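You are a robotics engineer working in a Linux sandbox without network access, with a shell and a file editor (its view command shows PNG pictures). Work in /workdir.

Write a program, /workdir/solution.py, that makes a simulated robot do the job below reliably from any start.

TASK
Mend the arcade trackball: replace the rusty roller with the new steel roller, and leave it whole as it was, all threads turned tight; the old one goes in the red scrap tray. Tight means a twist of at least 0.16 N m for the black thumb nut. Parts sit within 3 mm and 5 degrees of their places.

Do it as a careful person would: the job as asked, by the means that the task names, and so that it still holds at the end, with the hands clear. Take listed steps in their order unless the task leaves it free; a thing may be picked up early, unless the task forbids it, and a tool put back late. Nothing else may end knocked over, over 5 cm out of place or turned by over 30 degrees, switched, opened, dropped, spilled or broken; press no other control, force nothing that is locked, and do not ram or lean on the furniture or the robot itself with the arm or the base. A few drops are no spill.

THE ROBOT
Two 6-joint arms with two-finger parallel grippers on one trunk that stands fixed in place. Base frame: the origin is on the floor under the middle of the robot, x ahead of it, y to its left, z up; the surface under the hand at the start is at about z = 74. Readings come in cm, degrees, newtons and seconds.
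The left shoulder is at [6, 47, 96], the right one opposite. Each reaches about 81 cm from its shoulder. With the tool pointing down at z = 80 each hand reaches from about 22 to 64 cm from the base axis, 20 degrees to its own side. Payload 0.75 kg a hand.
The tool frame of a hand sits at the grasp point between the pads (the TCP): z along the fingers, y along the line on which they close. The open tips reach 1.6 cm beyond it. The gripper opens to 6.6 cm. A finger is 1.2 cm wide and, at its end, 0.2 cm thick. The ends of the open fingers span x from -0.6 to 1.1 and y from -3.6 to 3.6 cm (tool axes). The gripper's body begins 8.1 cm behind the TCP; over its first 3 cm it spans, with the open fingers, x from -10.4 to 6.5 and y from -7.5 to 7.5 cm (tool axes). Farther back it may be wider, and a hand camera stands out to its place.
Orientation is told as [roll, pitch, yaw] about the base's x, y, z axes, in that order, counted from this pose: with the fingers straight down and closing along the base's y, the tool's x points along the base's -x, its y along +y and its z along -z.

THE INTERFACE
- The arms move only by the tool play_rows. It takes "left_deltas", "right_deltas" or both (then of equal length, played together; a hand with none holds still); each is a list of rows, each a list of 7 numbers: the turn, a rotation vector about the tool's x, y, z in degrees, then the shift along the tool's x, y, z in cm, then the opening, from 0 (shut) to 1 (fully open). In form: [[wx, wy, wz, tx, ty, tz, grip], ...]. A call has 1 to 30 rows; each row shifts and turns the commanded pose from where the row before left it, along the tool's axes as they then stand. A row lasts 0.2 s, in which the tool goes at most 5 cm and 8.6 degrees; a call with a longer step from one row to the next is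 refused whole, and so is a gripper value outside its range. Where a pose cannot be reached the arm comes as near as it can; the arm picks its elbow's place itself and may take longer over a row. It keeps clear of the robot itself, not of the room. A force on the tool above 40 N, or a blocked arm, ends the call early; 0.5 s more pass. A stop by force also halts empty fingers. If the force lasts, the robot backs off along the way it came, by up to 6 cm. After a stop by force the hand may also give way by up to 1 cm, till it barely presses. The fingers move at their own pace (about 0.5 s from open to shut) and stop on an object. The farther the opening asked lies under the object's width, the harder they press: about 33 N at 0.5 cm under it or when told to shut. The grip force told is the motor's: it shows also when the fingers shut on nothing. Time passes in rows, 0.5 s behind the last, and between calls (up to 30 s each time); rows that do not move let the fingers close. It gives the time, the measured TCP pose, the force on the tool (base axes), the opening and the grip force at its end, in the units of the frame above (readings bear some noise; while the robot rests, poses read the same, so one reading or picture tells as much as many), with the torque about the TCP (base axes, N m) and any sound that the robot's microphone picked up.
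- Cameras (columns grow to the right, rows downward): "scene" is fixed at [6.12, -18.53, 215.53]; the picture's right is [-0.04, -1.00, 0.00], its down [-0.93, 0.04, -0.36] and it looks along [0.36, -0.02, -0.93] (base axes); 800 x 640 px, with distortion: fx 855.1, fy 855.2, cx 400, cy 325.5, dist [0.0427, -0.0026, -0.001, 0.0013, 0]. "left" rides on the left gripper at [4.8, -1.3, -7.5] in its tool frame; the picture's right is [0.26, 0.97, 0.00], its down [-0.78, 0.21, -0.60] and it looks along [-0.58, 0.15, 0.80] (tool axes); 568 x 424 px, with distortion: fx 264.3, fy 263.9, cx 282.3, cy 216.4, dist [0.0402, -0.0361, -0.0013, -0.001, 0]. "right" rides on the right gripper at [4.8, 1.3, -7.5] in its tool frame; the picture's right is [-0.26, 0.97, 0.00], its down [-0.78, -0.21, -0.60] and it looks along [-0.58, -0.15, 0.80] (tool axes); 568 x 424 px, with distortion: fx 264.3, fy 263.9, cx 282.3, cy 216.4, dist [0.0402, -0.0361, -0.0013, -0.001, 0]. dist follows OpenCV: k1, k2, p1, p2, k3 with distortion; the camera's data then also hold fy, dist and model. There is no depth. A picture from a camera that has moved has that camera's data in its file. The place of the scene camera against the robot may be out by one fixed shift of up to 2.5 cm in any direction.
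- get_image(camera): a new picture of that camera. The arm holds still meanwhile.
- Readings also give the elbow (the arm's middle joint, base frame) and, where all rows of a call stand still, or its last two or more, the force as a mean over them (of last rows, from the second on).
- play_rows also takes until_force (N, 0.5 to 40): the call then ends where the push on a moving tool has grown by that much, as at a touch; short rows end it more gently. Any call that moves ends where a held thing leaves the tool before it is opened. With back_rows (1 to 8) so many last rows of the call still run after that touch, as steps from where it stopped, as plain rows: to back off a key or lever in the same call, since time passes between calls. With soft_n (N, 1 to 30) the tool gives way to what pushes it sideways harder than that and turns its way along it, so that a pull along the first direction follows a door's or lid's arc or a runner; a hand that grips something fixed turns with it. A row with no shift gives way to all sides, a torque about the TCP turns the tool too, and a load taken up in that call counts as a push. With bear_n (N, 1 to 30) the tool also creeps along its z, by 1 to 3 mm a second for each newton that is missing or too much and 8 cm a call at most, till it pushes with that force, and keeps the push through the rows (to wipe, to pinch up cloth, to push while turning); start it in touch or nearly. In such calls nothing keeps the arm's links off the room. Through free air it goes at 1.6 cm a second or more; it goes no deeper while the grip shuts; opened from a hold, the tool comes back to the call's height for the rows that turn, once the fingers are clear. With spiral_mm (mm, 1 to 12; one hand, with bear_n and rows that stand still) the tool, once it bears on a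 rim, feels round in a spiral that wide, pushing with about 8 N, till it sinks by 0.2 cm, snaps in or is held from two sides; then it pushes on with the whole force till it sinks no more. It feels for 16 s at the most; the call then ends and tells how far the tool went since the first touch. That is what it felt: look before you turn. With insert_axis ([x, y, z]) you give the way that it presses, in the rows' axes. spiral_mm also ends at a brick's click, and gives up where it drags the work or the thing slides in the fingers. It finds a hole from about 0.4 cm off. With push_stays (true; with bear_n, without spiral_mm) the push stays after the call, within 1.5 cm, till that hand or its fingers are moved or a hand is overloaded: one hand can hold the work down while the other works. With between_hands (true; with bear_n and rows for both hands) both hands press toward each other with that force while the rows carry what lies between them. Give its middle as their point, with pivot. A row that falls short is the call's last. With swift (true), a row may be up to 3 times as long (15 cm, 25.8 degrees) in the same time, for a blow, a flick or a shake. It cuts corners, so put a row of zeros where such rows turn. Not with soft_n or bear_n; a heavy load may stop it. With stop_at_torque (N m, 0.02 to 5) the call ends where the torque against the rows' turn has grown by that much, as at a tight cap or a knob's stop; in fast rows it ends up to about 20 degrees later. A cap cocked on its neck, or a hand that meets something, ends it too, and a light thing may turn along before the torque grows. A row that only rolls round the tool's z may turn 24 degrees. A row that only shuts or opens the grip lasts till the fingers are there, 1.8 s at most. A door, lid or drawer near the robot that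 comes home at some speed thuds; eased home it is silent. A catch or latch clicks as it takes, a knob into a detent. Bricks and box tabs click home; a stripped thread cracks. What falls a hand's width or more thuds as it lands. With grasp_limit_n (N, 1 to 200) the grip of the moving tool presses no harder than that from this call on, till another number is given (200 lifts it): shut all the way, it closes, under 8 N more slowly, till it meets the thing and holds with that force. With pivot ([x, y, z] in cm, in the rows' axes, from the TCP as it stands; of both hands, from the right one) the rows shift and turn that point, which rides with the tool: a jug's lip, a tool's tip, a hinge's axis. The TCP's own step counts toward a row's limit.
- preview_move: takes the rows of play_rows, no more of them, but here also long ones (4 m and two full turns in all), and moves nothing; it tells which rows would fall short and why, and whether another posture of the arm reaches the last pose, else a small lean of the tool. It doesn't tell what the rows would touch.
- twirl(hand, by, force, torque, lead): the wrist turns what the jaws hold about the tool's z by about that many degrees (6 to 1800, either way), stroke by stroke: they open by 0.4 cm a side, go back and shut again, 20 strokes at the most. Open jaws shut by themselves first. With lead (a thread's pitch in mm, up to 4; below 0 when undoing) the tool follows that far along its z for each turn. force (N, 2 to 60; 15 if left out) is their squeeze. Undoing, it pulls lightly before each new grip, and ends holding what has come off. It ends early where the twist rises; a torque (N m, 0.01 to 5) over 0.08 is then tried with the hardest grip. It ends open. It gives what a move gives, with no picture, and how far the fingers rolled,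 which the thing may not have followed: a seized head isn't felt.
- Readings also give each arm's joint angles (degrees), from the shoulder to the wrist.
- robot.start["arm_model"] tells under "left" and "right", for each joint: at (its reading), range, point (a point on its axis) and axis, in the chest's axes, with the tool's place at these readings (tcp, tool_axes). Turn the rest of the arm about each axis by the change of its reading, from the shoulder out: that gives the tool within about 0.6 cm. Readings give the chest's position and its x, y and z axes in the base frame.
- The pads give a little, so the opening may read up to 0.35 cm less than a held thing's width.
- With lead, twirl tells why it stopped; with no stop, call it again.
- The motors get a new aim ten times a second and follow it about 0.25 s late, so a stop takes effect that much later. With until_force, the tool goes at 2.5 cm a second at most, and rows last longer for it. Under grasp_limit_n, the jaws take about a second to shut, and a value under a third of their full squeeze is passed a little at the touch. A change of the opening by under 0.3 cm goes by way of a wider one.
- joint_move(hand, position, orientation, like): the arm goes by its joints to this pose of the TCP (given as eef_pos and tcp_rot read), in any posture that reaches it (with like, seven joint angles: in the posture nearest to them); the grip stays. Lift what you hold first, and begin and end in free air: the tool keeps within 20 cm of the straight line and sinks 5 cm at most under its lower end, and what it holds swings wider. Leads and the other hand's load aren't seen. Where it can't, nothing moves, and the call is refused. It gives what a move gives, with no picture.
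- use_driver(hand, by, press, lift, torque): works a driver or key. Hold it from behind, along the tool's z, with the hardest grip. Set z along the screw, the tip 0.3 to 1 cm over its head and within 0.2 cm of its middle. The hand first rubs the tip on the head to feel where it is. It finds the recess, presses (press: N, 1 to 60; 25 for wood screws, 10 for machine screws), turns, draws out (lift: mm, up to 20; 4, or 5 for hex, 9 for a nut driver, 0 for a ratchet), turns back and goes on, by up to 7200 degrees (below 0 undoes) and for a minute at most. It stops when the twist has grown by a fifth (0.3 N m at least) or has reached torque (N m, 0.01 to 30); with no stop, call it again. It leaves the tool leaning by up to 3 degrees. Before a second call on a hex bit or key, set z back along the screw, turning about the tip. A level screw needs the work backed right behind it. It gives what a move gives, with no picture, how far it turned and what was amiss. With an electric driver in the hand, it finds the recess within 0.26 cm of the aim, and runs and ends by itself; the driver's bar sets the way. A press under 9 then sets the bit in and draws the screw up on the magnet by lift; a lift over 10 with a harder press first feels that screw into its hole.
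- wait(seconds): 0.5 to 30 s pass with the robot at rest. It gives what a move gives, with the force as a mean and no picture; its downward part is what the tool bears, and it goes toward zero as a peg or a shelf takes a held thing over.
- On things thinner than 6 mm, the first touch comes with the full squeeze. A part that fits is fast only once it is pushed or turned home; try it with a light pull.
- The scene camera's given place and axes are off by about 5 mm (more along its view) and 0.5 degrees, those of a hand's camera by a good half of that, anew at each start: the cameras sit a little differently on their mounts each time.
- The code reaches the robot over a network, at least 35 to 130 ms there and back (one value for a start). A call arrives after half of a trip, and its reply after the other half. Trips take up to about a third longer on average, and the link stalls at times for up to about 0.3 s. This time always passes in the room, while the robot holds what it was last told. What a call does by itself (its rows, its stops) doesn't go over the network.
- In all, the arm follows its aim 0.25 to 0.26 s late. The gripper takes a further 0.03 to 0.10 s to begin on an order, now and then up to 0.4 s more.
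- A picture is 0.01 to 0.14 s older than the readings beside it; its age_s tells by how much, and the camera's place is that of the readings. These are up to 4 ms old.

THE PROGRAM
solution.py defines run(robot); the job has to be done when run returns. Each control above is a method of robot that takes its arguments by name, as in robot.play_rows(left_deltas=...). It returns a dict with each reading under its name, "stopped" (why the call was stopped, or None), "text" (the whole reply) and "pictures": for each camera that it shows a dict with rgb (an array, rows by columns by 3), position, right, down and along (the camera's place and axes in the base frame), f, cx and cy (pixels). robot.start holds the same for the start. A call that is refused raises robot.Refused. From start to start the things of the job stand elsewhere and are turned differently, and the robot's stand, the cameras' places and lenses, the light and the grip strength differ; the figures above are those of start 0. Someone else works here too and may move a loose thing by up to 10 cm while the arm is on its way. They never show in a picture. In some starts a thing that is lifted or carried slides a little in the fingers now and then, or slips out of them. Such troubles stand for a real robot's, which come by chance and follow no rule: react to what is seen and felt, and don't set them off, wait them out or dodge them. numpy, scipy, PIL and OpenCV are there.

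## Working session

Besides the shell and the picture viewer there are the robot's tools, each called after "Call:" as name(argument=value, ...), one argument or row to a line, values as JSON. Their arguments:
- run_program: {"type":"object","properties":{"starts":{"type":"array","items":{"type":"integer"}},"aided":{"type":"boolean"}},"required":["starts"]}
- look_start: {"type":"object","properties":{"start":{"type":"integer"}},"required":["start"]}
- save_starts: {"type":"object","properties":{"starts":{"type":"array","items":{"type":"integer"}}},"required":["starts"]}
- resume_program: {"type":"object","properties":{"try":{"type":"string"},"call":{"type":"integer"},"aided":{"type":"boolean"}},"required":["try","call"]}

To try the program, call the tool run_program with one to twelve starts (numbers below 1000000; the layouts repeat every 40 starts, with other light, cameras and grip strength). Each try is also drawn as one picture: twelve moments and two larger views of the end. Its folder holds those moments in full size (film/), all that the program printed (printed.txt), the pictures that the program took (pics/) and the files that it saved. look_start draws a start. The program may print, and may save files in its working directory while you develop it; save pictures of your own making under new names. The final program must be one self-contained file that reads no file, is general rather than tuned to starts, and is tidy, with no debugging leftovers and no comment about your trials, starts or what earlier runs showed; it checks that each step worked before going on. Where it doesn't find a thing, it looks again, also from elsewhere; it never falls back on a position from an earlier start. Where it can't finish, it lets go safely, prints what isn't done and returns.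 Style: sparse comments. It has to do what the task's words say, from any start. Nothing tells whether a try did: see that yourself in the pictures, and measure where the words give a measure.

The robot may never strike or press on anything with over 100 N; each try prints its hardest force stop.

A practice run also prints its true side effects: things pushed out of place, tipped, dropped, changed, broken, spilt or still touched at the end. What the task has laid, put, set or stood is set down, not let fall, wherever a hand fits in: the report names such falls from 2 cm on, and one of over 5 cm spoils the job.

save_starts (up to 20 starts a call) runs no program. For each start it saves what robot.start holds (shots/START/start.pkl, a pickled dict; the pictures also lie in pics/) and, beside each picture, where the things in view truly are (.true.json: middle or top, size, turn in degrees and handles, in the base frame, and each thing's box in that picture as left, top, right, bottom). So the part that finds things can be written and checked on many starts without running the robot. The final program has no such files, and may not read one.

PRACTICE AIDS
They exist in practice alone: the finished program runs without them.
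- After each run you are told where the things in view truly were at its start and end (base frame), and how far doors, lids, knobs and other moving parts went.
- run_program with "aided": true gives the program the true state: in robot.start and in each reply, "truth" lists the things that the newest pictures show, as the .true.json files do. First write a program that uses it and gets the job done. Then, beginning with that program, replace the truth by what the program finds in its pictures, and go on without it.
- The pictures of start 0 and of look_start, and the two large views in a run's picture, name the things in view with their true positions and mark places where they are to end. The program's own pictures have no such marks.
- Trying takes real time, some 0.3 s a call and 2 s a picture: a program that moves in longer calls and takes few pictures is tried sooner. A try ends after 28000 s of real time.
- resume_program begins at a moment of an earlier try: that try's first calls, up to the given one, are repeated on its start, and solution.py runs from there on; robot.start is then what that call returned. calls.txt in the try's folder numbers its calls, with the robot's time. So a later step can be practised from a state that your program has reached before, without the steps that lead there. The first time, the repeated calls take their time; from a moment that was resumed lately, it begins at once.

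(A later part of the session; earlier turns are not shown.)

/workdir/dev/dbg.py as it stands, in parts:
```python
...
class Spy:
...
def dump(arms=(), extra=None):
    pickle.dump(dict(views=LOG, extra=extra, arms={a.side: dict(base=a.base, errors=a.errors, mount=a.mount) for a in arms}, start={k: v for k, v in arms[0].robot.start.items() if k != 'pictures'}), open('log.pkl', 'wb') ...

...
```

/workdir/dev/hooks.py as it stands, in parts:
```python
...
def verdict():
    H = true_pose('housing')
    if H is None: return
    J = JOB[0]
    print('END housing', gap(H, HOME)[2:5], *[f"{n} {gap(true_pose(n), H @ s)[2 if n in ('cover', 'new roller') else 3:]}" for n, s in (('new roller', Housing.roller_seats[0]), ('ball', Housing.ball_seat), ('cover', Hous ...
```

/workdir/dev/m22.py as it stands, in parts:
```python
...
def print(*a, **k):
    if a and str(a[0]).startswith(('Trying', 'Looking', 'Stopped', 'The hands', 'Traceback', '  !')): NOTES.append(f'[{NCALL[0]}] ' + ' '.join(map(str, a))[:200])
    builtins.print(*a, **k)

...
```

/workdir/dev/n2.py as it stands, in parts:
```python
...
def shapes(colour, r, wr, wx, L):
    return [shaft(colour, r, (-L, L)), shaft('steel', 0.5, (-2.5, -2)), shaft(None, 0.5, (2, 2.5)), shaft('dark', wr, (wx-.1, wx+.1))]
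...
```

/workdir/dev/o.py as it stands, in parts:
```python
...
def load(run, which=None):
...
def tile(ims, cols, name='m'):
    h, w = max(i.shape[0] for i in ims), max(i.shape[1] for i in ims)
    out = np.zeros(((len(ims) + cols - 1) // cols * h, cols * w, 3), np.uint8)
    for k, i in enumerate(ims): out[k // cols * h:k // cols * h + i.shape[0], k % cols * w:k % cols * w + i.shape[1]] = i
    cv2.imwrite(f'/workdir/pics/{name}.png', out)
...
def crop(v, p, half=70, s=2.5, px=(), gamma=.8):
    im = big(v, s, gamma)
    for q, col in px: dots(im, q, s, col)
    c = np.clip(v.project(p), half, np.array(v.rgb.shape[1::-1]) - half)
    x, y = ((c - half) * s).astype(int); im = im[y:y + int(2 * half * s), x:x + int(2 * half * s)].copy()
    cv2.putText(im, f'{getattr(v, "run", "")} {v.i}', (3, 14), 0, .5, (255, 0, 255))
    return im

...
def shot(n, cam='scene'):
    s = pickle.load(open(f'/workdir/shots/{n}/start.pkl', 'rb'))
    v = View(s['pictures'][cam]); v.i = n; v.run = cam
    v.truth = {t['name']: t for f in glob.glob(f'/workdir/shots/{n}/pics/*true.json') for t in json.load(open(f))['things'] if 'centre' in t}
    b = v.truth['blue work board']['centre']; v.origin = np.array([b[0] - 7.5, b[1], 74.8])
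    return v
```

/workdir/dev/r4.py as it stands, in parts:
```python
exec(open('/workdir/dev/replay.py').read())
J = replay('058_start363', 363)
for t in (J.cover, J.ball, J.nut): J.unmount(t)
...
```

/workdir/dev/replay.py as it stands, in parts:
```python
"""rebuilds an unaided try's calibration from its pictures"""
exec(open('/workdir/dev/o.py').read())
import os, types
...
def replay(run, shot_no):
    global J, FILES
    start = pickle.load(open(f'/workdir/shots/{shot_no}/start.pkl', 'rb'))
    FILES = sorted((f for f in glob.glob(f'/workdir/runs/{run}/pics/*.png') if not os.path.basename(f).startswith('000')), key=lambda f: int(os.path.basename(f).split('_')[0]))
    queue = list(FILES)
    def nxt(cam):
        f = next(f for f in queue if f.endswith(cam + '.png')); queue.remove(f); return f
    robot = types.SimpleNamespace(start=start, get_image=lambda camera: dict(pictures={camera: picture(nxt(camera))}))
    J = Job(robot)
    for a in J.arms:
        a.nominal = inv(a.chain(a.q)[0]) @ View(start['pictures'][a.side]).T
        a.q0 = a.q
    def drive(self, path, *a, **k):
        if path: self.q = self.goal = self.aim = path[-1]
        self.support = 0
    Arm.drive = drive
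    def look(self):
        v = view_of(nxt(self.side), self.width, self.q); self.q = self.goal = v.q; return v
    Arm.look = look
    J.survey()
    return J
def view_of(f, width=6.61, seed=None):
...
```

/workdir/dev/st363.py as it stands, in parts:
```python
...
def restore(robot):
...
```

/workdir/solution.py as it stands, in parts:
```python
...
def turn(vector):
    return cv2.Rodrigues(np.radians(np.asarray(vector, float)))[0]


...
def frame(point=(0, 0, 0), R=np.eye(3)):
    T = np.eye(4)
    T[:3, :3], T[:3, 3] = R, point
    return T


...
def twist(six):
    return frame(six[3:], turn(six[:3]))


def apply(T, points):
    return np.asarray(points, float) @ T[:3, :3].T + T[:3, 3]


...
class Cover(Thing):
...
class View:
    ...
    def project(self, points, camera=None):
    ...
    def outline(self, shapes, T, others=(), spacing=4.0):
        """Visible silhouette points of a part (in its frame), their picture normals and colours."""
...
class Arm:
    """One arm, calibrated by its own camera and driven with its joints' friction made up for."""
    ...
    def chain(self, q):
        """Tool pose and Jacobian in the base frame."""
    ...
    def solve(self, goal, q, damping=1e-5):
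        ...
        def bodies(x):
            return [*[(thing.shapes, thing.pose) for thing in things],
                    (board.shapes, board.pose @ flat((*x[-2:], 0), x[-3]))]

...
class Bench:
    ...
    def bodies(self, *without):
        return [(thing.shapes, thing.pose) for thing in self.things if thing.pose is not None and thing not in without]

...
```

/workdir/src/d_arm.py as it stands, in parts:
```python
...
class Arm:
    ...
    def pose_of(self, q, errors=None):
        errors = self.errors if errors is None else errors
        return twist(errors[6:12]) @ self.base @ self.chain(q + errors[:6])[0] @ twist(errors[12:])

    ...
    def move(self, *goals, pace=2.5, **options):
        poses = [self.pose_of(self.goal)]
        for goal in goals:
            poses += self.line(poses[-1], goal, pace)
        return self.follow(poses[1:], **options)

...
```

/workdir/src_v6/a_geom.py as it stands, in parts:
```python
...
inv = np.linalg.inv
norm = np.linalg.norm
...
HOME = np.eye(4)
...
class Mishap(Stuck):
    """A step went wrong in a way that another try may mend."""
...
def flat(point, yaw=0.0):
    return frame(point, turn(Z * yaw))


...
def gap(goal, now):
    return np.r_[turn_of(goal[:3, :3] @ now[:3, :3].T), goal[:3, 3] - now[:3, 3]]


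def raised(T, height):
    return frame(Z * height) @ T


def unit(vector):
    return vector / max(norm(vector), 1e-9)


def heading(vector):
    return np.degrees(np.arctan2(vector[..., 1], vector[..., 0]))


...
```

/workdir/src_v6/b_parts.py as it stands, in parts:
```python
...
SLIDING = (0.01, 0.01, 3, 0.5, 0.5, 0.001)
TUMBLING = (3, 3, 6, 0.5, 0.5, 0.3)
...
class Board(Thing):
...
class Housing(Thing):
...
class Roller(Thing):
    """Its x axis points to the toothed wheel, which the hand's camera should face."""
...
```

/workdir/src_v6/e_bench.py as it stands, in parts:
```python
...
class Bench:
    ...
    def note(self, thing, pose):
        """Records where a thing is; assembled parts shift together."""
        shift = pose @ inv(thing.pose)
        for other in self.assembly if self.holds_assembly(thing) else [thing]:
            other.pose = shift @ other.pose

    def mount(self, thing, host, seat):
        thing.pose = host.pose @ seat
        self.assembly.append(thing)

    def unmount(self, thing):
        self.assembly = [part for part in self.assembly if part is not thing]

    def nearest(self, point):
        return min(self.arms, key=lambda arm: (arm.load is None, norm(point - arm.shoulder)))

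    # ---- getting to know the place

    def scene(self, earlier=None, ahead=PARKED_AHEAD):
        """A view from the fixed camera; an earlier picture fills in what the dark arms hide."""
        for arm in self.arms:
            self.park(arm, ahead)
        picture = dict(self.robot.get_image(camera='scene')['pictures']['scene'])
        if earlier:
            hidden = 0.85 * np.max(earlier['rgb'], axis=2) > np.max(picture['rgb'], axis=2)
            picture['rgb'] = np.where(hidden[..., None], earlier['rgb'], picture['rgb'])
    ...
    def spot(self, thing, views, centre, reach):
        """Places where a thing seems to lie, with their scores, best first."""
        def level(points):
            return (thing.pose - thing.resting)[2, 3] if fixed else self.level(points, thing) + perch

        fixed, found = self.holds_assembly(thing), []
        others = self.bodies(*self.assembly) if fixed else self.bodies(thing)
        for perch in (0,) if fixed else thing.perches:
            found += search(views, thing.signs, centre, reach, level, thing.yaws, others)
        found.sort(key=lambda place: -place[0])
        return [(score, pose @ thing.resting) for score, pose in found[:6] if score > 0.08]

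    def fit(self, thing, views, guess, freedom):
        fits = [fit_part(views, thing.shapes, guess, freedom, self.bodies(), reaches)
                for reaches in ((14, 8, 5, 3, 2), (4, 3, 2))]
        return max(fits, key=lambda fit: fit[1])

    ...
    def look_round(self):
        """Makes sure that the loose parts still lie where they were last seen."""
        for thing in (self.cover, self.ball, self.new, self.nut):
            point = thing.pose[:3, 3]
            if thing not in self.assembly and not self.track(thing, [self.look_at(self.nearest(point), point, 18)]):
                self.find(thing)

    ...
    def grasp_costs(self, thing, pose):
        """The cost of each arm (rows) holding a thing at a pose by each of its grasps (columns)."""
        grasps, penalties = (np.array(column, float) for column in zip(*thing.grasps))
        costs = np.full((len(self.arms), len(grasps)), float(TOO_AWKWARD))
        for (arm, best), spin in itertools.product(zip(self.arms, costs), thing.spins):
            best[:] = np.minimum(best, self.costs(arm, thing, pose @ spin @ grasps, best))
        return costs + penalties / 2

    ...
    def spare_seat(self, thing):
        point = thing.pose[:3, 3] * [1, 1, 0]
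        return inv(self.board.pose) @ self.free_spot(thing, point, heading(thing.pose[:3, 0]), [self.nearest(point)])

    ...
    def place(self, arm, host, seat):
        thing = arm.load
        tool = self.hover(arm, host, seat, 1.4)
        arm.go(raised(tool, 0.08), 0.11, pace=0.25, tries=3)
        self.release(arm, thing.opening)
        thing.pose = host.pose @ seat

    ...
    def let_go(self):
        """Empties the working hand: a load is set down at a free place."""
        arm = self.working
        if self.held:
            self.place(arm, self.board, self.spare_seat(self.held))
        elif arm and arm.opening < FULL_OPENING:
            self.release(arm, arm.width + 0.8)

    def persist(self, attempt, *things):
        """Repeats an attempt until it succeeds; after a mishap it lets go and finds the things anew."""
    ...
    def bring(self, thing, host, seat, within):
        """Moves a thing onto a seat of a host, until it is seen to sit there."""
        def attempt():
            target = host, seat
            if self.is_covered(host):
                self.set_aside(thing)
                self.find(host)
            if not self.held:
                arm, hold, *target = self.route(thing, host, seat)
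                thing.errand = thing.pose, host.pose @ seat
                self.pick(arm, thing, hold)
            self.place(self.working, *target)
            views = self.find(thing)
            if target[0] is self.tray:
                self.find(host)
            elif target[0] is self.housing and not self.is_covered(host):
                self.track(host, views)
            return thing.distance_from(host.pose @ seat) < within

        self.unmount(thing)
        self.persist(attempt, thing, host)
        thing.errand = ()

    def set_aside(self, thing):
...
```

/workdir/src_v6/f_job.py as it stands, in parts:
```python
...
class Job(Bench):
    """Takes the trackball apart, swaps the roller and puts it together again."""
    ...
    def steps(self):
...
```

View /workdir/pics/m.png

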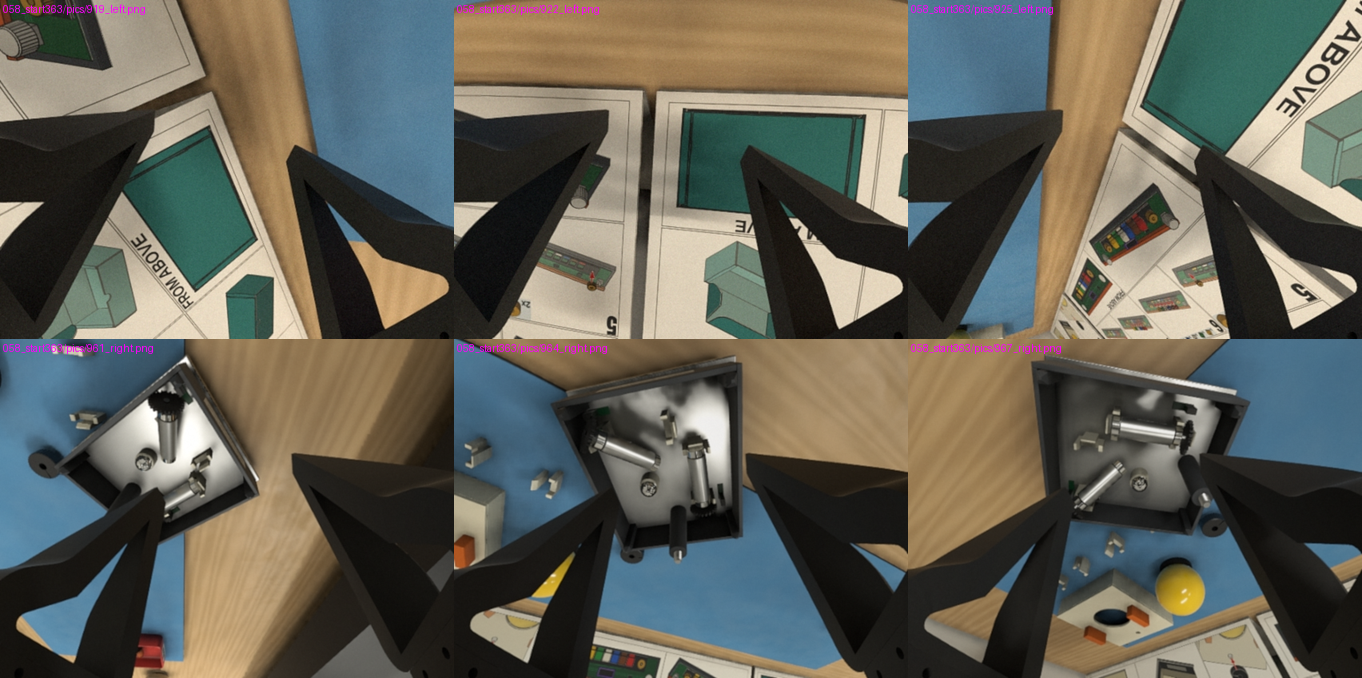

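```bash
cd /workdir && python3 - <<'EOF'
p = 'src/e_bench.py'; s = open(p).read()
def sub(old, new):
    global s
    assert s.count(old) == 1, old; s = s.replace(old, new)
sub('''        found.sort(key=lambda place: -place[0])
        return [(score, pose @ thing.resting) for score, pose in found[:6] if score > 0.08]
''', '''        found = sorted((place for place in found if self.in_reach(place[1][:3, 3])), key=lambda place: -place[0])
        return [(score, pose @ thing.resting) for score, pose in found[:6] if score > 0.08]
''')
sub('''    # ---- getting to know the place
''', '''    def in_reach(self, point):
        return any(norm(point - arm.shoulder) < arm.span + 0.75 * arm.hand_length for arm in self.arms)

    # ---- getting to know the place
''')
sub('''        if self.held:
            self.place(arm, self.board, self.spare_seat(self.held))
''', '''        if self.held:
            arm.move(raised(arm.pose, 3), pace=0.7)
            self.place(arm, self.board, self.spare_seat(self.held))
''')
sub('''        self.unmount(thing)
        self.persist(attempt, thing, host)
''', '''        self.unmount(thing)
        # A roller may lie within its host, whereas the other things may hide theirs.
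        self.persist(attempt, *((host, thing) if isinstance(thing, Roller) else (thing, host)))
''')
open(p, 'w').write(s)
EOF
cat > dev/r5.py <<'EOF'
exec(open('/workdir/dev/o.py').read())
import types
worst = {}
for d in glob.glob('/workdir/shots/*'):
    start = pickle.load(open(d + '/start.pkl', 'rb')); J = Job(types.SimpleNamespace(start=start))
    for f in glob.glob(d + '/pics/*true.json'):
        for t in json.load(open(f))['things']:
            if 'centre' in t:
                c = np.array(t['centre'], float)
                worst.setdefault(t['name'], []).append(min(norm(c - a.shoulder) for a in J.arms))
print(len(glob.glob('/workdir/shots/*')), J.right.span, J.right.hand_length, J.right.span + .75 * J.right.hand_length, J.right.shoulder)
for k, v in worst.items(): print(k, len(v), '%.1f %.1f' % (min(v), max(v)))
exec(open('/workdir/dev/replay.py').read())
J = replay('058_start363', 363); arm = J.left
for n in (919, 922, 925):
    v = view_of(n); P = arm.pose_of(v.q); ray = P[:3, :3] @ unit(np.array([2.2, 0, 1.6]) - arm.mount[:3, 3]); p = v.T[:3, 3] - ray * v.T[2, 3] / ray[2]
    print(n, p, norm(p - arm.shoulder), J.in_reach(p))
EOF
python3 dev/r5.py
```

```text
121 60.583971202249614 19.97139454319601 75.56251710964662 [  5.99 -47.01  96.01]
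new steel roller 363 43.6 70.9
large yellow ball 363 49.0 61.2
cream trackball cover 363 49.3 61.5
black thumb nut 363 52.9 64.8
arcade trackball housing 363 50.1 62.2
red scrap tray 363 50.2 61.0
blue work board 363 56.6 68.0
red trackball ball 132 41.2 50.9
small white dish 120 41.9 51.5
steel roller 12 58.0 64.6
919 [26.52 27.94  0.  ] 72.43913339480521 True
922 [28.71 29.34  0.  ] 73.9985987624642 True
925 [29.52 29.02  0.  ] 74.83238475669168 True
```

```bash
cd /workdir && python3 - <<'EOF'
p = 'src/e_bench.py'; s = open(p).read()
def sub(old, new):
    global s
    assert s.count(old) == 1, old; s = s.replace(old, new)
sub('''    def in_reach(self, point):
        return any(norm(point - arm.shoulder) < arm.span + 0.75 * arm.hand_length for arm in self.arms)

''', '''    def on_table(self, pose):
        """Whether a pose is short of the printed leaflets that stand behind the board."""
        return (inv(self.board.pose) @ pose)[0, 3] < Board.shapes[0].half[0] + 4.5

''')
sub("if self.in_reach(place[1][:3, 3]))", "if self.on_table(place[1]))")
open(p, 'w').write(s)
EOF
cat > dev/r6.py <<'EOF'
exec(open('/workdir/dev/o.py').read())
xs = {}
for d in glob.glob('/workdir/shots/*'):
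    truth = {t['name']: t for f in glob.glob(d + '/pics/*true.json') for t in json.load(open(f))['things'] if 'centre' in t}
    for n, t in truth.items(): xs.setdefault(n, []).append(t['centre'][0] - truth['blue work board']['centre'][0])
for k, v in xs.items(): print(k, '%.1f %.1f' % (min(v), max(v)))
exec(open('/workdir/dev/replay.py').read())
J = replay('058_start363', 363)
for t in (J.cover, J.ball, J.nut): J.unmount(t)
J.cover.pose = flat((9.05, -30, 2.7)); J.ball.pose = flat((9.1, -18.5, 3.1)); J.nut.pose = flat((5.1, -11.1, .7)); J.old.pose = flat((1.5, 31, 1.3), -90)
J.mount(J.sound, J.housing, Housing.roller_seats[1])
vs = [view_of(n) for n in (919, 922, 925)]
print('leaflet leads now', [(round(s, 2), p[:3, 3], round(J.fit(J.new, vs, p, TUMBLING)[1], 2)) for s, p in J.spot(J.new, vs, (29, 29), 12)])
vs = [view_of(n) for n in (961, 964, 967)]
fits = [(s, *J.fit(J.housing, vs, p, SLIDING)) for s, p in J.spot(J.housing, vs, (-7, -13), 12)]
s, p, sh = max(fits, key=lambda f: f[2]); print('housing', s, gap(p, HOME), sh); J.note(J.housing, p)
for s, p in J.spot(J.new, vs, (-5, -13), 12):
    T, sh = J.fit(J.new, vs, p, TUMBLING); print('roller %.2f' % s, T[:3, 3], '%.0f' % heading(T[:3, 0]), 'tilt %.0f' % np.degrees(np.arcsin(T[2, 0])), '%.2f' % sh, J.grasp_costs(J.new, T).min(1))
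EOF
python3 dev/r6.py
cat > dev/m28_.py <<'EOF'
import traceback
def run(robot):
    J = restore(Spy(robot))
    J.right.opening = J.right.width
    J.new.pose = flat((-3.8, -14, 0), -90) @ Roller.resting
    first = [True]
    route = J.route
    def failing(*a):
        if first and first.pop(): raise Mishap('staged')
        return route(*a)
    J.route = failing
    try:
        J.bring(J.new, J.housing, J.empty_seat, 0.25); J.mount(J.new, J.housing, J.empty_seat)
        for name, step in J.steps()[6:]:
            step(); print('Done:', name); J.look_round()
        J.persist(J.clear_hands); verdict()
    except Exception: print(traceback.format_exc()[-900:])
    dump(J.arms)
EOF
sed -i 's/wrap_method(Bench, .slide., lambda s, o, t, g: /wrap_method(Bench, "slide", lambda s, o, t, g, **k: /' dev/hooks.py
cat dev/st363.py dev/m28_.py > dev/m28.py && python3 dev/mk.py m28
```

```text
new steel roller -18.9 6.8
large yellow ball -7.5 -7.5
cream trackball cover -6.7 -6.6
black thumb nut -1.9 -1.9
arcade trackball housing -6.7 -6.6
red scrap tray -6.0 -6.0
blue work board 0.0 0.0
red trackball ball -11.3 -2.6
small white dish -11.3 -2.6
steel roller -5.7 -5.7
leaflet leads now []
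housing 0.6314179087545386 [ -0.     0.    38.66  -6.85 -12.77  -0.  ] 0.7436974789915967
roller 0.32 [-11.61 -13.25   1.33] 128 tilt 3 0.44 [ 79.54 130.  ]
roller 0.27 [  4.75 -24.66   3.42] -31 tilt 4 0.23 [  7.3 130. ]
roller 0.27 [-10.85 -12.28   2.49] 171 tilt 5 0.29 [ 27.23 120.84]
roller 0.26 [-10.73 -13.26   3.53] 137 tilt 1 0.26 [14.61 72.64]
roller 0.25 [ -9.49 -16.67   1.05] -66 tilt 7 0.25 [ 55.2 130. ]
roller 0.22 [ -8.28 -11.29   3.48] 127 tilt 3 0.33 [18.25 83.05]
```

```bash
cd /workdir && cat src/[a-z]_*.py > final_v3.py && cp final_v3.py solution.py && cat > dev/r7.py <<'EOF'
exec(open('/workdir/dev/replay.py').read())
J = replay('058_start363', 363)
for t in (J.cover, J.ball, J.nut): J.unmount(t)
J.cover.pose = flat((9.05, -30, 2.7)); J.ball.pose = flat((9.1, -18.5, 3.1)); J.nut.pose = flat((5.1, -11.1, .7)); J.old.pose = flat((1.5, 31, 1.3), -90)
J.mount(J.sound, J.housing, Housing.roller_seats[1])
vs = [view_of(n) for n in (961, 964, 967)]
J.note(J.housing, flat((-6.85, -12.77, 0), 38.66))
rng = np.random.default_rng(0)
t0 = time.time(); res = []
for tilt in (0, 10, 20, 30, 40):
    g = flat((-6.6, -15.8, 2.5), -96) @ frame(R=turn(Y * -tilt)) @ frame(X * -.3)
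    T, sh = J.fit(J.new, vs, g, TUMBLING); res.append((sh, T))
    print(tilt, T[:3, 3], '%.0f' % heading(T[:3, 0]), 'tilt %.0f' % np.degrees(np.arcsin(T[2, 0])), '%.2f' % sh, J.grasp_costs(J.new, T).min(1), time.time() - t0)
best = max(res, key=lambda r: r[0])[1]
for k in range(12):
    d = rng.normal(size=6) * [0, 8, 8, .5, .5, .4]; t0 = time.time()
    T, sh = J.fit(J.new, vs, best @ twist(d), TUMBLING); print(d, '%.2f' % sh, gap(T, best)[3:], '%.2f s' % (time.time() - t0))
tile([crop(v, best[:3, 3], 90, 3, [(v.project(apply(best, v.outline(J.new.shapes, best, J.bodies())[0])), (0, 255, 0))]) for v in vs], 3)
EOF
python3 dev/r7.py; cat dev/drop.py | head -50
```

```text
0 [ -6.53 -15.64   2.29] -91 tilt 0 0.49 [  3.5 130. ] 2.6173810958862305
10 [ -6.59 -15.46   2.54] -96 tilt 19 0.57 [  3.8 130. ] 5.062812566757202
20 [ -6.57 -15.48   2.49] -96 tilt 20 0.62 [  3.55 130.  ] 7.461817979812622
30 [ -6.55 -15.58   2.46] -101 tilt 30 0.58 [ 10.5 130. ] 9.440142154693604
40 [ -6.56 -15.66   2.51] -101 tilt 33 0.56 [  8.82 130.  ] 11.378953456878662
[ 0.   -1.06  5.12  0.05 -0.27  0.14] 0.59 [-0.02 -0.02  0.06] 0.05 s
[ 0.    7.58 -5.63 -0.63 -0.31  0.02] 0.55 [ 0.15  0.29 -0.51] 0.05 s
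[-0.   -1.75 -9.97 -0.37 -0.27 -0.13] 0.37 [-0.07  0.04 -0.2 ] 0.05 s
[ 0.    8.34 -1.03  0.68 -0.33  0.14] 0.40 [-0.35 -0.58  0.32] 0.05 s
[ 0.    0.75 -5.95 -0.46 -0.23  0.09] 0.52 [ 0.01 -0.02 -0.06] 0.05 s
[-0.   -1.67 -1.27  0.27  0.11  0.14] 0.58 [-0.05 -0.1   0.15] 0.05 s
[-0.   -1.04  6.27  0.75 -0.63  0.61] 0.51 [-0.43 -0.3   0.98] 0.05 s
[ 0.    6.25  2.12 -0.16  0.73  0.78] 0.35 [0.43 0.24 0.53] 0.05 s
[ 0.   10.52  2.86 -0.6  -0.    0.26] 0.50 [-0.01  0.23 -0.01] 0.05 s
[-0.    3.16  3.44  0.35 -0.59 -0.26] 0.38 [-0.51 -0.38 -0.01] 0.05 s
[-0.   -9.36 13.91 -0.25  0.16 -0.1 ] 0.40 [ 0.23 -0.06 -0.16] 0.05 s
[ 0.   10.56  5.07 -1.1   0.03  0.27] 0.37 [ 0.07  1.11 -0.26] 0.05 s

import resource
DROP = dict(armed=None, done=set(), rng=None, rows=0)
def key(): return (JOB[0].held.name, len([n for n in DONE]))
DONE = []
def arm_drop(job, arm, *a):
    if DROP['rng'] is None: DROP['rng'] = np.random.default_rng(int(abs(job.right.errors[3]) * 1000) + SALT)
    k = key()
    if k not in DROP['done'] and DROP['rng'].random() < CHANCE.get(k[0], 0):
        DROP['armed'] = 'early' if DROP['rng'].random() < EARLY else 'late'
    DROP['done'].add(k)
wrap_method(Bench, 'hover', None, arm_drop)
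_drive = Arm.drive
def drive(self, path, *a, **k):
    if not (DROP['armed'] and self.load and len(path) > 3):
        return _drive(self, path, *a, **k)
    when, DROP['armed'] = DROP['armed'], None
    i = int(DROP['rng'].integers(0, 3) if when == 'early' else DROP['rng'].integers(3, len(path)))
    thing, self.load = self.load, None
    play, tail, grip = self.robot.r.play_rows, len(path[i:i + 2]) + 1, min((self.width + .6) / 6.6, 1)
    if i > 26: _drive(self, path[:i - 8]); path = path[i - 8:]; i = 8
    def dropping(**k):
        for row in k[self.side + '_deltas'][-tail:]: row[6] = grip
        self.robot.n += 1
        return play(**k)
    self.robot.play_rows = dropping
    _drive(self, path[:i + 2])
    del self.robot.play_rows
    _drive(self, [], rest=3)
    thing.pose = self.pose @ self.hold
    print('  ! DROP', when, thing.name, thing.pose[:3, 3])
    snapshot(JOB[0], len(DONE) + 20)
    raise Mishap(f'the {thing.name} was dropped')
Arm.drive = drive
_snap = snapshot
def snapshot(job, k):
    if k < 20: DONE.append(k); P('rss', resource.getrusage(0).ru_maxrss // 1000)
    _snap(job, k)
```

View /workdir/pics/m.png

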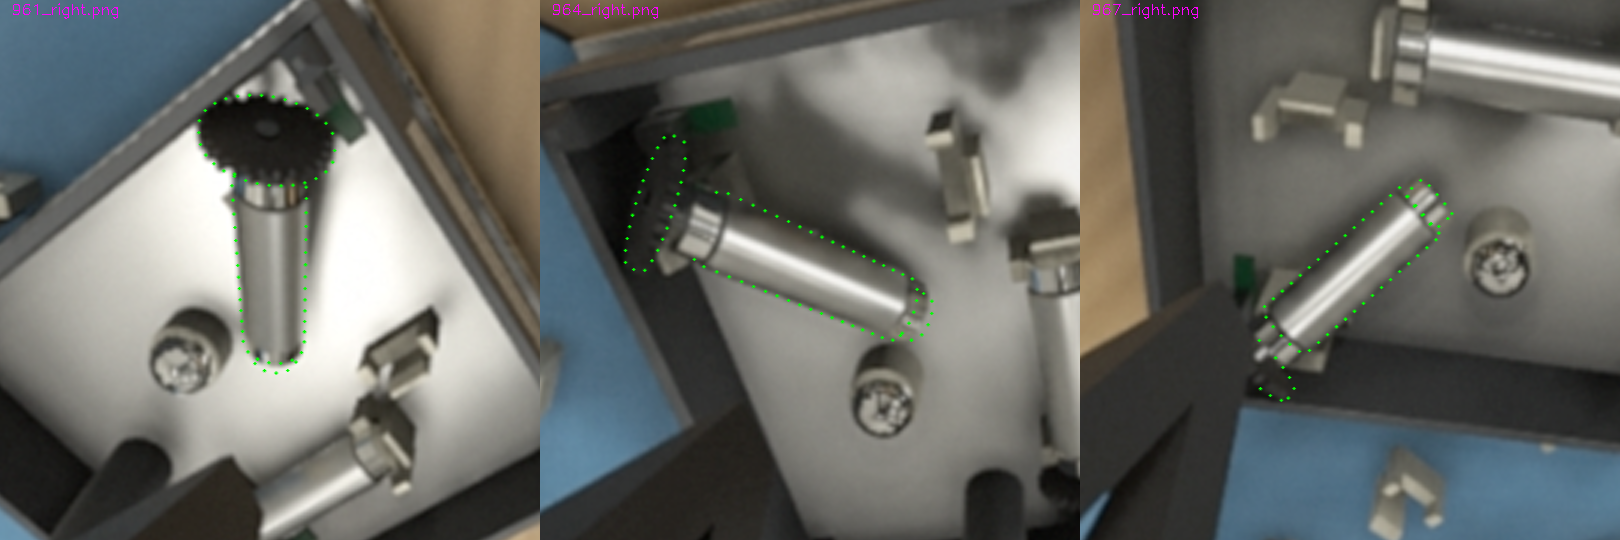

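```bash
cd /workdir && cmp solution.py final_v3.py && diff final_v2.py final_v3.py; awk 'length > 120' solution.py; python3 -m pyflakes solution.py 2>/dev/null; python3 - <<'EOF'
import pickle, types, importlib, numpy as np
start = pickle.load(open('shots/363/start.pkl', 'rb'))
for name in ('final_v2', 'final_v3'):
    m = importlib.import_module(name)
    robot = types.SimpleNamespace(start=start)
    arm = m.Arm(robot, 'right'); command = [arm.chain(arm.q)[0]]; q = [arm.q]
    def play_rows(right_deltas):
        for row in right_deltas:
            command[0] = command[0] @ m.twist(row[:6]); q[0] = arm.solve(command[0], q[0])
        r = dict(start, stopped=None, text='', right_width=0.0, right_eef_pos=command[0][:3, 3])
        r['right_joint angles'] = np.insert(q[0], 2, 0)
        r['right_tcp_rot'] = m.Rotation.from_matrix(command[0][:3, :3] @ m.FINGERS_DOWN).as_euler('xyz', degrees=True)
        return r
    robot.play_rows = play_rows
    arm.load, arm.hold = m.Cover(), np.eye(4)
    try: arm.move(m.frame((10, -10, -20)) @ arm.pose, pace=0.6)
    except m.Mishap as e: print(name, e, '| aim error', np.round(m.gap(arm.chain(arm.aim)[0], command[0]), 2))
EOF
```

```text
721c721,722
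<             if self.reply['stopped'] or 'out of reach' in self.reply['text']:
---
>             trouble = self.trouble()
>             if trouble:
723,725c724
<                 self.check_load()
<                 raise Mishap(f"the {self.side} arm stopped short: {self.reply['stopped'] or 'out of reach'}")
<             self.check_load()
---
>                 raise Mishap(trouble)
731,732c730,732
<     def check_load(self):
<         thing = self.load
---
>     def trouble(self):
>         """Keeps track of the load, and tells what went wrong in the last call, if anything."""
>         thing, stopped = self.load, self.reply['stopped']
735c735
<             if self.width < thing.width - 0.6 or 'left the tool' in str(self.reply['stopped']):
---
>             if self.width < thing.width - 0.6 or 'left the tool' in str(stopped):
737c737,740
<                 raise Mishap(f'the {thing.name} slipped out of the fingers')
---
>                 return f'the {thing.name} slipped out of the fingers'
>         if stopped or 'out of reach' in self.reply['text']:
>             return f"the {self.side} arm stopped short: {stopped or 'out of reach'}"
>         return None
952a956,959
>     def on_table(self, pose):
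>         """Whether a pose is short of the printed leaflets that stand behind the board."""
>         return (inv(self.board.pose) @ pose)[0, 3] < Board.shapes[0].half[0] + 4.5
> 
1043c1050
<         found.sort(key=lambda place: -place[0])
---
>         found = sorted((place for place in found if self.on_table(place[1])), key=lambda place: -place[0])
1303a1311
>             arm.move(raised(arm.pose, 3), pace=0.7)
1356c1364,1365
<         self.persist(attempt, thing, host)
---
>         # A roller may lie within its host, whereas the other things may hide theirs.
>         self.persist(attempt, *((host, thing) if isinstance(thing, Roller) else (thing, host)))
final_v2 the cover slipped out of the fingers | aim error [ 0.08  0.07 -0.    2.58 -2.73 -5.37]
final_v3 the cover slipped out of the fingers | aim error [ 0. -0.  0. -0. -0. -0.]
```

Call:
run_program(
  starts=[363,366,371,373,374,376,377,379],
)

```text
start 363: the program ran to its end; ended at 2097 s after 1369 calls; force stops 0; side effects: none; picture: runs/063_start363/film.png
truly, at the start (base frame, cm): new steel roller middle [36.0, -23.1, 74.9], turned 103.0 degrees; large yellow ball middle [46.0, -4.0, 79.6], turned -90.0 degrees; cream trackball cover middle [46.8, -4.0, 80.7], turned -90.0 degrees; black thumb nut middle [51.6, -4.0, 82.0], turned -90.0 degrees; red scrap tray top [47.5, 27.0, 75.2], turned -90.0 degrees; arcade trackball housing middle [46.9, -4.0, 78.3], turned -90.0 degrees; blue work board middle [53.5, -4.0, 75.4], turned -90.0 degrees; red scrap tray middle [47.5, 27.0, 76.0], turned -90.0 degrees
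truly, at the end (base frame, cm): large yellow ball middle [46.0, -3.9, 79.6], turned -86.0 degrees; cream trackball cover middle [46.9, -4.0, 80.7], turned -89.0 degrees; black thumb nut middle [51.6, -3.8, 82.0], turned -79.0 degrees; rusty roller middle [47.5, 26.6, 76.1], turned -89.0 degrees; red scrap tray top [47.5, 27.0, 75.2], turned -90.0 degrees; red trackball ball middle [45.6, 48.8, 76.4], turned 21.0 degrees; small white dish middle [45.6, 48.8, 75.0], turned 21.0 degrees; red scrap tray middle [47.5, 27.0, 76.0], turned -90.0 degrees
Done: find the parts
Done: take off the thumb nut
Done: take off the cover
Done: take out the ball
Done: put the rusty roller in the scrap tray
Done: seat the new roller
Done: seat the ball
Done: seat the cover
The twist on the thumb nut reads 0.10 N m.
The twist on the thumb nut reads 0.21 N m.
The twist on the thumb nut reads 0.26 N m.
The twist on the thumb nut reads 0.40 N m.
Done: screw the thumb nut tight
The trackball stands 0.10 cm from its place.
Done: slide the trackball back to its place

start 366: the program ran to its end; ended at 1897 s after 1138 calls; force stops 0; side effects: none; picture: runs/063_start366/film.png
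truly, at the start (base frame, cm): new steel roller middle [40.8, -26.0, 75.7], turned 95.0 degrees; large yellow ball middle [46.0, -14.0, 79.6], turned -90.0 degrees; cream trackball cover middle [46.8, -14.0, 80.7], turned -90.0 degrees; black thumb nut middle [51.6, -14.0, 82.0], turned -90.0 degrees; red scrap tray top [47.5, 17.0, 75.2], turned -90.0 degrees; red scrap tray middle [47.5, 17.0, 76.0], turned -90.0 degrees; arcade trackball housing middle [46.9, -14.0, 78.3], turned -90.0 degrees; blue work board middle [53.5, -14.0, 75.4], turned -90.0 degrees; red trackball ball middle [42.3, 37.6, 76.4], turned 0.0 degrees; small white dish middle [42.3, 37.6, 75.0], turned 0.0 degrees
truly, at the end (base frame, cm): steel roller middle [47.9, -11.5, 77.1], turned -1.0 degrees; large yellow ball middle [46.0, -14.0, 79.6], turned -88.0 degrees; cream trackball cover middle [46.9, -14.0, 80.7], turned -90.0 degrees; black thumb nut middle [51.6, -14.1, 82.0], turned -110.0 degrees; rusty roller middle [47.7, 16.6, 76.1], turned -89.0 degrees; red scrap tray top [47.5, 17.0, 75.2], turned -90.0 degrees; red trackball ball middle [42.3, 37.6, 76.4], turned 0.0 degrees; small white dish middle [42.3, 37.6, 75.0], turned 0.0 degrees; red scrap tray middle [47.5, 17.0, 76.0], turned -90.0 degrees; arcade trackball housing middle [46.9, -14.1, 78.3], turned -91.0 degrees
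Done: find the parts
Done: take off the thumb nut
Done: take off the cover
Done: take out the ball
Done: put the rusty roller in the scrap tray
Done: seat the new roller
Done: seat the ball
Done: seat the cover
The twist on the thumb nut reads 0.53 N m.
The twist on the thumb nut reads 0.49 N m.
Done: screw the thumb nut tight
The trackball stands 0.13 cm from its place.
Done: slide the trackball back to its place

start 371: the program ran to its end; ended at 2115 s after 1377 calls; force stops 0; side effects: none; picture: runs/063_start371/film.png
truly, at the start (base frame, cm): new steel roller middle [35.2, -0.6, 74.9], turned -170.0 degrees; large yellow ball middle [46.0, -4.0, 79.6], turned -90.0 degrees; cream trackball cover middle [46.8, -4.0, 80.7], turned -90.0 degrees; black thumb nut middle [51.6, -4.0, 82.0], turned -90.0 degrees; red scrap tray top [47.5, 27.0, 75.2], turned -90.0 degrees; red scrap tray middle [47.5, 27.0, 76.0], turned -90.0 degrees; arcade trackball housing middle [46.9, -4.0, 78.3], turned -90.0 degrees; blue work board middle [53.5, -4.0, 75.4], turned -90.0 degrees; red trackball ball middle [50.8, 45.1, 76.4], turned 33.0 degrees; small white dish middle [50.8, 45.1, 75.0], turned 33.0 degrees
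truly, at the end (base frame, cm): large yellow ball middle [46.0, -3.9, 79.6], turned -91.0 degrees; cream trackball cover middle [46.8, -4.0, 80.7], turned -90.0 degrees; black thumb nut middle [51.7, -4.0, 82.0], turned -86.0 degrees; rusty roller middle [47.6, 26.5, 76.1], turned -90.0 degrees; red scrap tray top [47.5, 27.0, 75.2], turned -90.0 degrees; red scrap tray middle [47.5, 27.0, 76.0], turned -90.0 degrees; small white dish middle [50.8, 45.1, 75.0], turned 33.0 degrees
Done: find the parts
Done: take off the thumb nut
Done: take off the cover
Done: take out the ball
Done: put the rusty roller in the scrap tray
Done: seat the new roller
Done: seat the ball
Trying again, because the cover is not where it was.
Done: seat the cover
The twist on the thumb nut reads 0.17 N m.
The twist on the thumb nut reads 0.41 N m.
The twist on the thumb nut reads 0.46 N m.
Done: screw the thumb nut tight
The trackball stands 0.02 cm from its place.
Done: slide the trackball back to its place

start 373: the program ran to its end; ended at 2152 s after 1363 calls; force stops 0; side effects: none; picture: runs/063_start373/film.png
truly, at the start (base frame, cm): new steel roller middle [53.6, 1.1, 75.7], turned -92.0 degrees; large yellow ball middle [46.0, -9.0, 79.6], turned -90.0 degrees; cream trackball cover middle [46.8, -9.0, 80.7], turned -90.0 degrees; black thumb nut middle [51.6, -9.0, 82.0], turned -90.0 degrees; red scrap tray top [47.5, 22.0, 75.2], turned -90.0 degrees; red scrap tray middle [47.5, 22.0, 76.0], turned -90.0 degrees; arcade trackball housing middle [46.9, -9.0, 78.3], turned -90.0 degrees; blue work board middle [53.5, -9.0, 75.4], turned -90.0 degrees; red trackball ball middle [49.4, 44.0, 76.4], turned 31.0 degrees; small white dish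 middle [49.4, 44.0, 75.0], turned 31.0 degrees
truly, at the end (base frame, cm): new steel roller middle [43.5, -10.8, 77.1], turned -90.0 degrees; large yellow ball middle [46.0, -9.0, 79.6], turned -91.0 degrees; cream trackball cover middle [46.9, -9.0, 80.7], turned -90.0 degrees; black thumb nut middle [51.7, -9.1, 82.0], turned -106.0 degrees; rusty roller middle [47.6, 21.6, 76.1], turned -90.0 degrees; red scrap tray top [47.5, 22.0, 75.2], turned -90.0 degrees; red trackball ball middle [49.4, 44.0, 76.4], turned 31.0 degrees; small white dish middle [49.4, 44.0, 75.0], turned 31.0 degrees; red scrap tray middle [47.5, 22.0, 76.0], turned -90.0 degrees
Done: find the parts
Done: take off the thumb nut
Done: take off the cover
Done: take out the ball
Done: put the rusty roller in the scrap tray
Done: seat the new roller
Done: seat the ball
Done: seat the cover
The twist on the thumb nut reads 0.44 N m.
The twist on the thumb nut reads 0.31 N m.
Done: screw the thumb nut tight
The trackball stands 0.08 cm from its place.
Done: slide the trackball back to its place

start 374: the program ran to its end; ended at 2007 s after 1245 calls; force stops 0; side effects: none; picture: runs/063_start374/film.png
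truly, at the start (base frame, cm): new steel roller middle [34.6, -3.6, 74.9], turned -169.0 degrees; large yellow ball middle [46.0, -4.0, 79.6], turned -90.0 degrees; cream trackball cover middle [46.8, -4.0, 80.7], turned -90.0 degrees; black thumb nut middle [51.6, -4.0, 82.0], turned -90.0 degrees; red scrap tray top [47.5, 27.0, 75.2], turned -90.0 degrees; arcade trackball housing middle [46.9, -4.0, 78.3], turned -90.0 degrees; blue work board middle [53.5, -4.0, 75.4], turned -90.0 degrees; red scrap tray middle [47.5, 27.0, 76.0], turned -90.0 degrees
truly, at the end (base frame, cm): large yellow ball middle [46.0, -4.1, 79.6], turned -89.0 degrees; cream trackball cover middle [46.8, -4.1, 80.7], turned -89.0 degrees; black thumb nut middle [51.6, -4.1, 82.0], turned -70.0 degrees; rusty roller middle [47.7, 26.6, 76.1], turned -88.0 degrees; red scrap tray top [47.5, 27.0, 75.2], turned -90.0 degrees; red scrap tray middle [47.5, 27.0, 76.0], turned -90.0 degrees; red trackball ball middle [49.7, 53.0, 76.4], turned 3.0 degrees; small white dish middle [49.7, 53.0, 75.0], turned 3.0 degrees
Done: find the parts
Done: take off the thumb nut
Done: take off the cover
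Done: take out the ball
Done: put the rusty roller in the scrap tray
Done: seat the new roller
Done: seat the ball
Done: seat the cover
The twist on the thumb nut reads 0.26 N m.
The twist on the thumb nut reads 0.41 N m.
Done: screw the thumb nut tight
The trackball stands 0.16 cm from its place.
Done: slide the trackball back to its place

start 376: the program ran to its end; ended at 1975 s after 1276 calls; force stops 0; side effects: none; picture: runs/063_start376/film.png
truly, at the start (base frame, cm): new steel roller middle [50.5, -14.1, 75.7], turned 37.0 degrees; large yellow ball middle [46.0, -4.0, 79.6], turned -90.0 degrees; cream trackball cover middle [46.9, -4.0, 80.7], turned -90.0 degrees; black thumb nut middle [51.6, -4.0, 82.0], turned -90.0 degrees; red scrap tray top [47.5, 27.0, 75.2], turned -90.0 degrees; arcade trackball housing middle [46.9, -4.0, 78.3], turned -90.0 degrees; red scrap tray middle [47.5, 27.0, 76.0], turned -90.0 degrees; blue work board middle [53.5, -4.0, 75.4], turned -90.0 degrees
truly, at the end (base frame, cm): steel roller middle [48.0, -1.5, 77.1], turned -1.0 degrees; large yellow ball middle [46.1, -4.0, 79.6], turned -91.0 degrees; cream trackball cover middle [47.0, -4.0, 80.7], turned -91.0 degrees; black thumb nut middle [51.7, -4.1, 82.0], turned -49.0 degrees; rusty roller middle [47.6, 26.6, 76.1], turned -90.0 degrees; red scrap tray top [47.5, 27.0, 75.2], turned -90.0 degrees; red scrap tray middle [47.5, 27.0, 76.0], turned -90.0 degrees
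Done: find the parts
Done: take off the thumb nut
Done: take off the cover
Done: take out the ball
Done: put the rusty roller in the scrap tray
Trying again, because the new roller slipped out of the fingers.
Done: seat the new roller
Done: seat the ball
Done: seat the cover
The twist on the thumb nut reads 0.43 N m.
The twist on the thumb nut reads 0.46 N m.
Done: screw the thumb nut tight
The trackball stands 0.16 cm from its place.
Done: slide the trackball back to its place

start 377: the program ran to its end; ended at 2286 s after 1544 calls; force stops 0; side effects: none; picture: runs/063_start377/film.png
truly, at the start (base frame, cm): new steel roller middle [56.5, -18.6, 75.7], turned 110.0 degrees; large yellow ball middle [46.0, -4.0, 79.6], turned -90.0 degrees; cream trackball cover middle [46.8, -4.0, 80.7], turned -90.0 degrees; black thumb nut middle [51.6, -4.0, 82.0], turned -90.0 degrees; red scrap tray top [47.5, 27.0, 75.2], turned -90.0 degrees; red scrap tray middle [47.5, 27.0, 76.0], turned -90.0 degrees; arcade trackball housing middle [46.9, -4.0, 78.3], turned -90.0 degrees; blue work board middle [53.5, -4.0, 75.4], turned -90.0 degrees; red trackball ball middle [49.9, 45.1, 76.4], turned 1.0 degrees; small white dish middle [49.9, 45.1, 75.0], turned 1.0 degrees
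truly, at the end (base frame, cm): new steel roller middle [43.6, -5.9, 77.1], turned -91.0 degrees; steel roller middle [48.0, -1.5, 77.1], turned -1.0 degrees; large yellow ball middle [46.1, -4.0, 79.6], turned -91.0 degrees; cream trackball cover middle [46.9, -4.1, 80.7], turned -91.0 degrees; black thumb nut middle [51.7, -4.1, 82.0], turned -140.0 degrees; rusty roller middle [47.4, 26.7, 76.1], turned -89.0 degrees; red scrap tray top [47.5, 27.0, 75.2], turned -90.0 degrees; red trackball ball middle [49.9, 45.1, 76.4], turned 1.0 degrees; small white dish middle [49.9, 45.1, 75.0], turned 1.0 degrees; red scrap tray middle [47.5, 27.0, 76.0], turned -90.0 degrees
Done: find the parts
Done: take off the thumb nut
Done: take off the cover
Done: take out the ball
Done: put the rusty roller in the scrap tray
Trying again, because the new roller slipped out of the fingers.
Done: seat the new roller
Done: seat the ball
Done: seat the cover
The twist on the thumb nut reads 0.34 N m.
The twist on the thumb nut reads 0.43 N m.
Done: screw the thumb nut tight
The trackball stands 0.15 cm from its place.
Done: slide the trackball back to its place

start 379: the program ran to its end; ended at 876 s after 521 calls; force stops 0; side effects: tb ball is still touched; picture: runs/063_start379/film.png
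truly, at the start (base frame, cm): new steel roller middle [42.8, -26.5, 75.7], turned -153.0 degrees; large yellow ball middle [46.0, -4.0, 79.6], turned -90.0 degrees; cream trackball cover middle [46.8, -4.0, 80.7], turned -90.0 degrees; black thumb nut middle [51.6, -4.0, 82.0], turned -90.0 degrees; arcade trackball housing middle [46.9, -4.0, 78.3], turned -90.0 degrees; red scrap tray middle [47.5, 27.0, 76.0], turned -90.0 degrees; blue work board middle [53.5, -4.0, 75.4], turned -90.0 degrees
truly, at the end (base frame, cm): new steel roller middle [42.8, -26.5, 75.7], turned -153.0 degrees; steel roller middle [47.9, -1.4, 77.1], turned 0.0 degrees; large yellow ball middle [34.0, -19.6, 110.3], turned -86.0 degrees; cream trackball cover middle [55.9, -34.0, 76.9], turned -90.0 degrees; black thumb nut middle [50.9, -15.0, 75.5], turned 107.0 degrees; rusty roller middle [43.6, -5.8, 77.1], turned -90.0 degrees; red scrap tray top [47.5, 27.0, 75.2], turned -90.0 degrees; red trackball ball middle [42.2, 45.7, 76.4], turned -26.0 degrees; small white dish middle [42.2, 45.7, 75.0], turned -26.0 degrees; red scrap tray middle [47.5, 27.0, 76.0], turned -90.0 degrees; arcade trackball housing middle [47.0, -4.0, 78.3], turned -90.0 degrees
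Done: find the parts
Done: take off the thumb nut
Done: take off the cover
Stopped, because the right arm has no smooth way to its goal. Not done: take out the ball; put the rusty roller in the scrap tray; seat the new roller; seat the ball; seat the cover; screw the thumb nut tight; slide the trackball back to its place
Trying again, because the right hand cannot get at the ball there.
Trying again, because the right hand cannot get at the ball there.
Trying again, because the right hand cannot get at the ball there.
Trying again, because the right hand cannot get at the ball there.
Trying again, because the right hand cannot get at the ball there.
Trying again, because the right hand cannot get at the ball there.
Trying again, because the right hand cannot get at the ball there.
Trying again, because the right hand cannot get at the ball there.
Trying again, because the right hand cannot get at the ball there.
Trying again, because the right hand cannot get at the ball there.
Trying again, because the right hand cannot get at the ball there.
Trying again, because the right hand cannot get at the ball there.
The hands could not be drawn back, because 12 tries failed.
```

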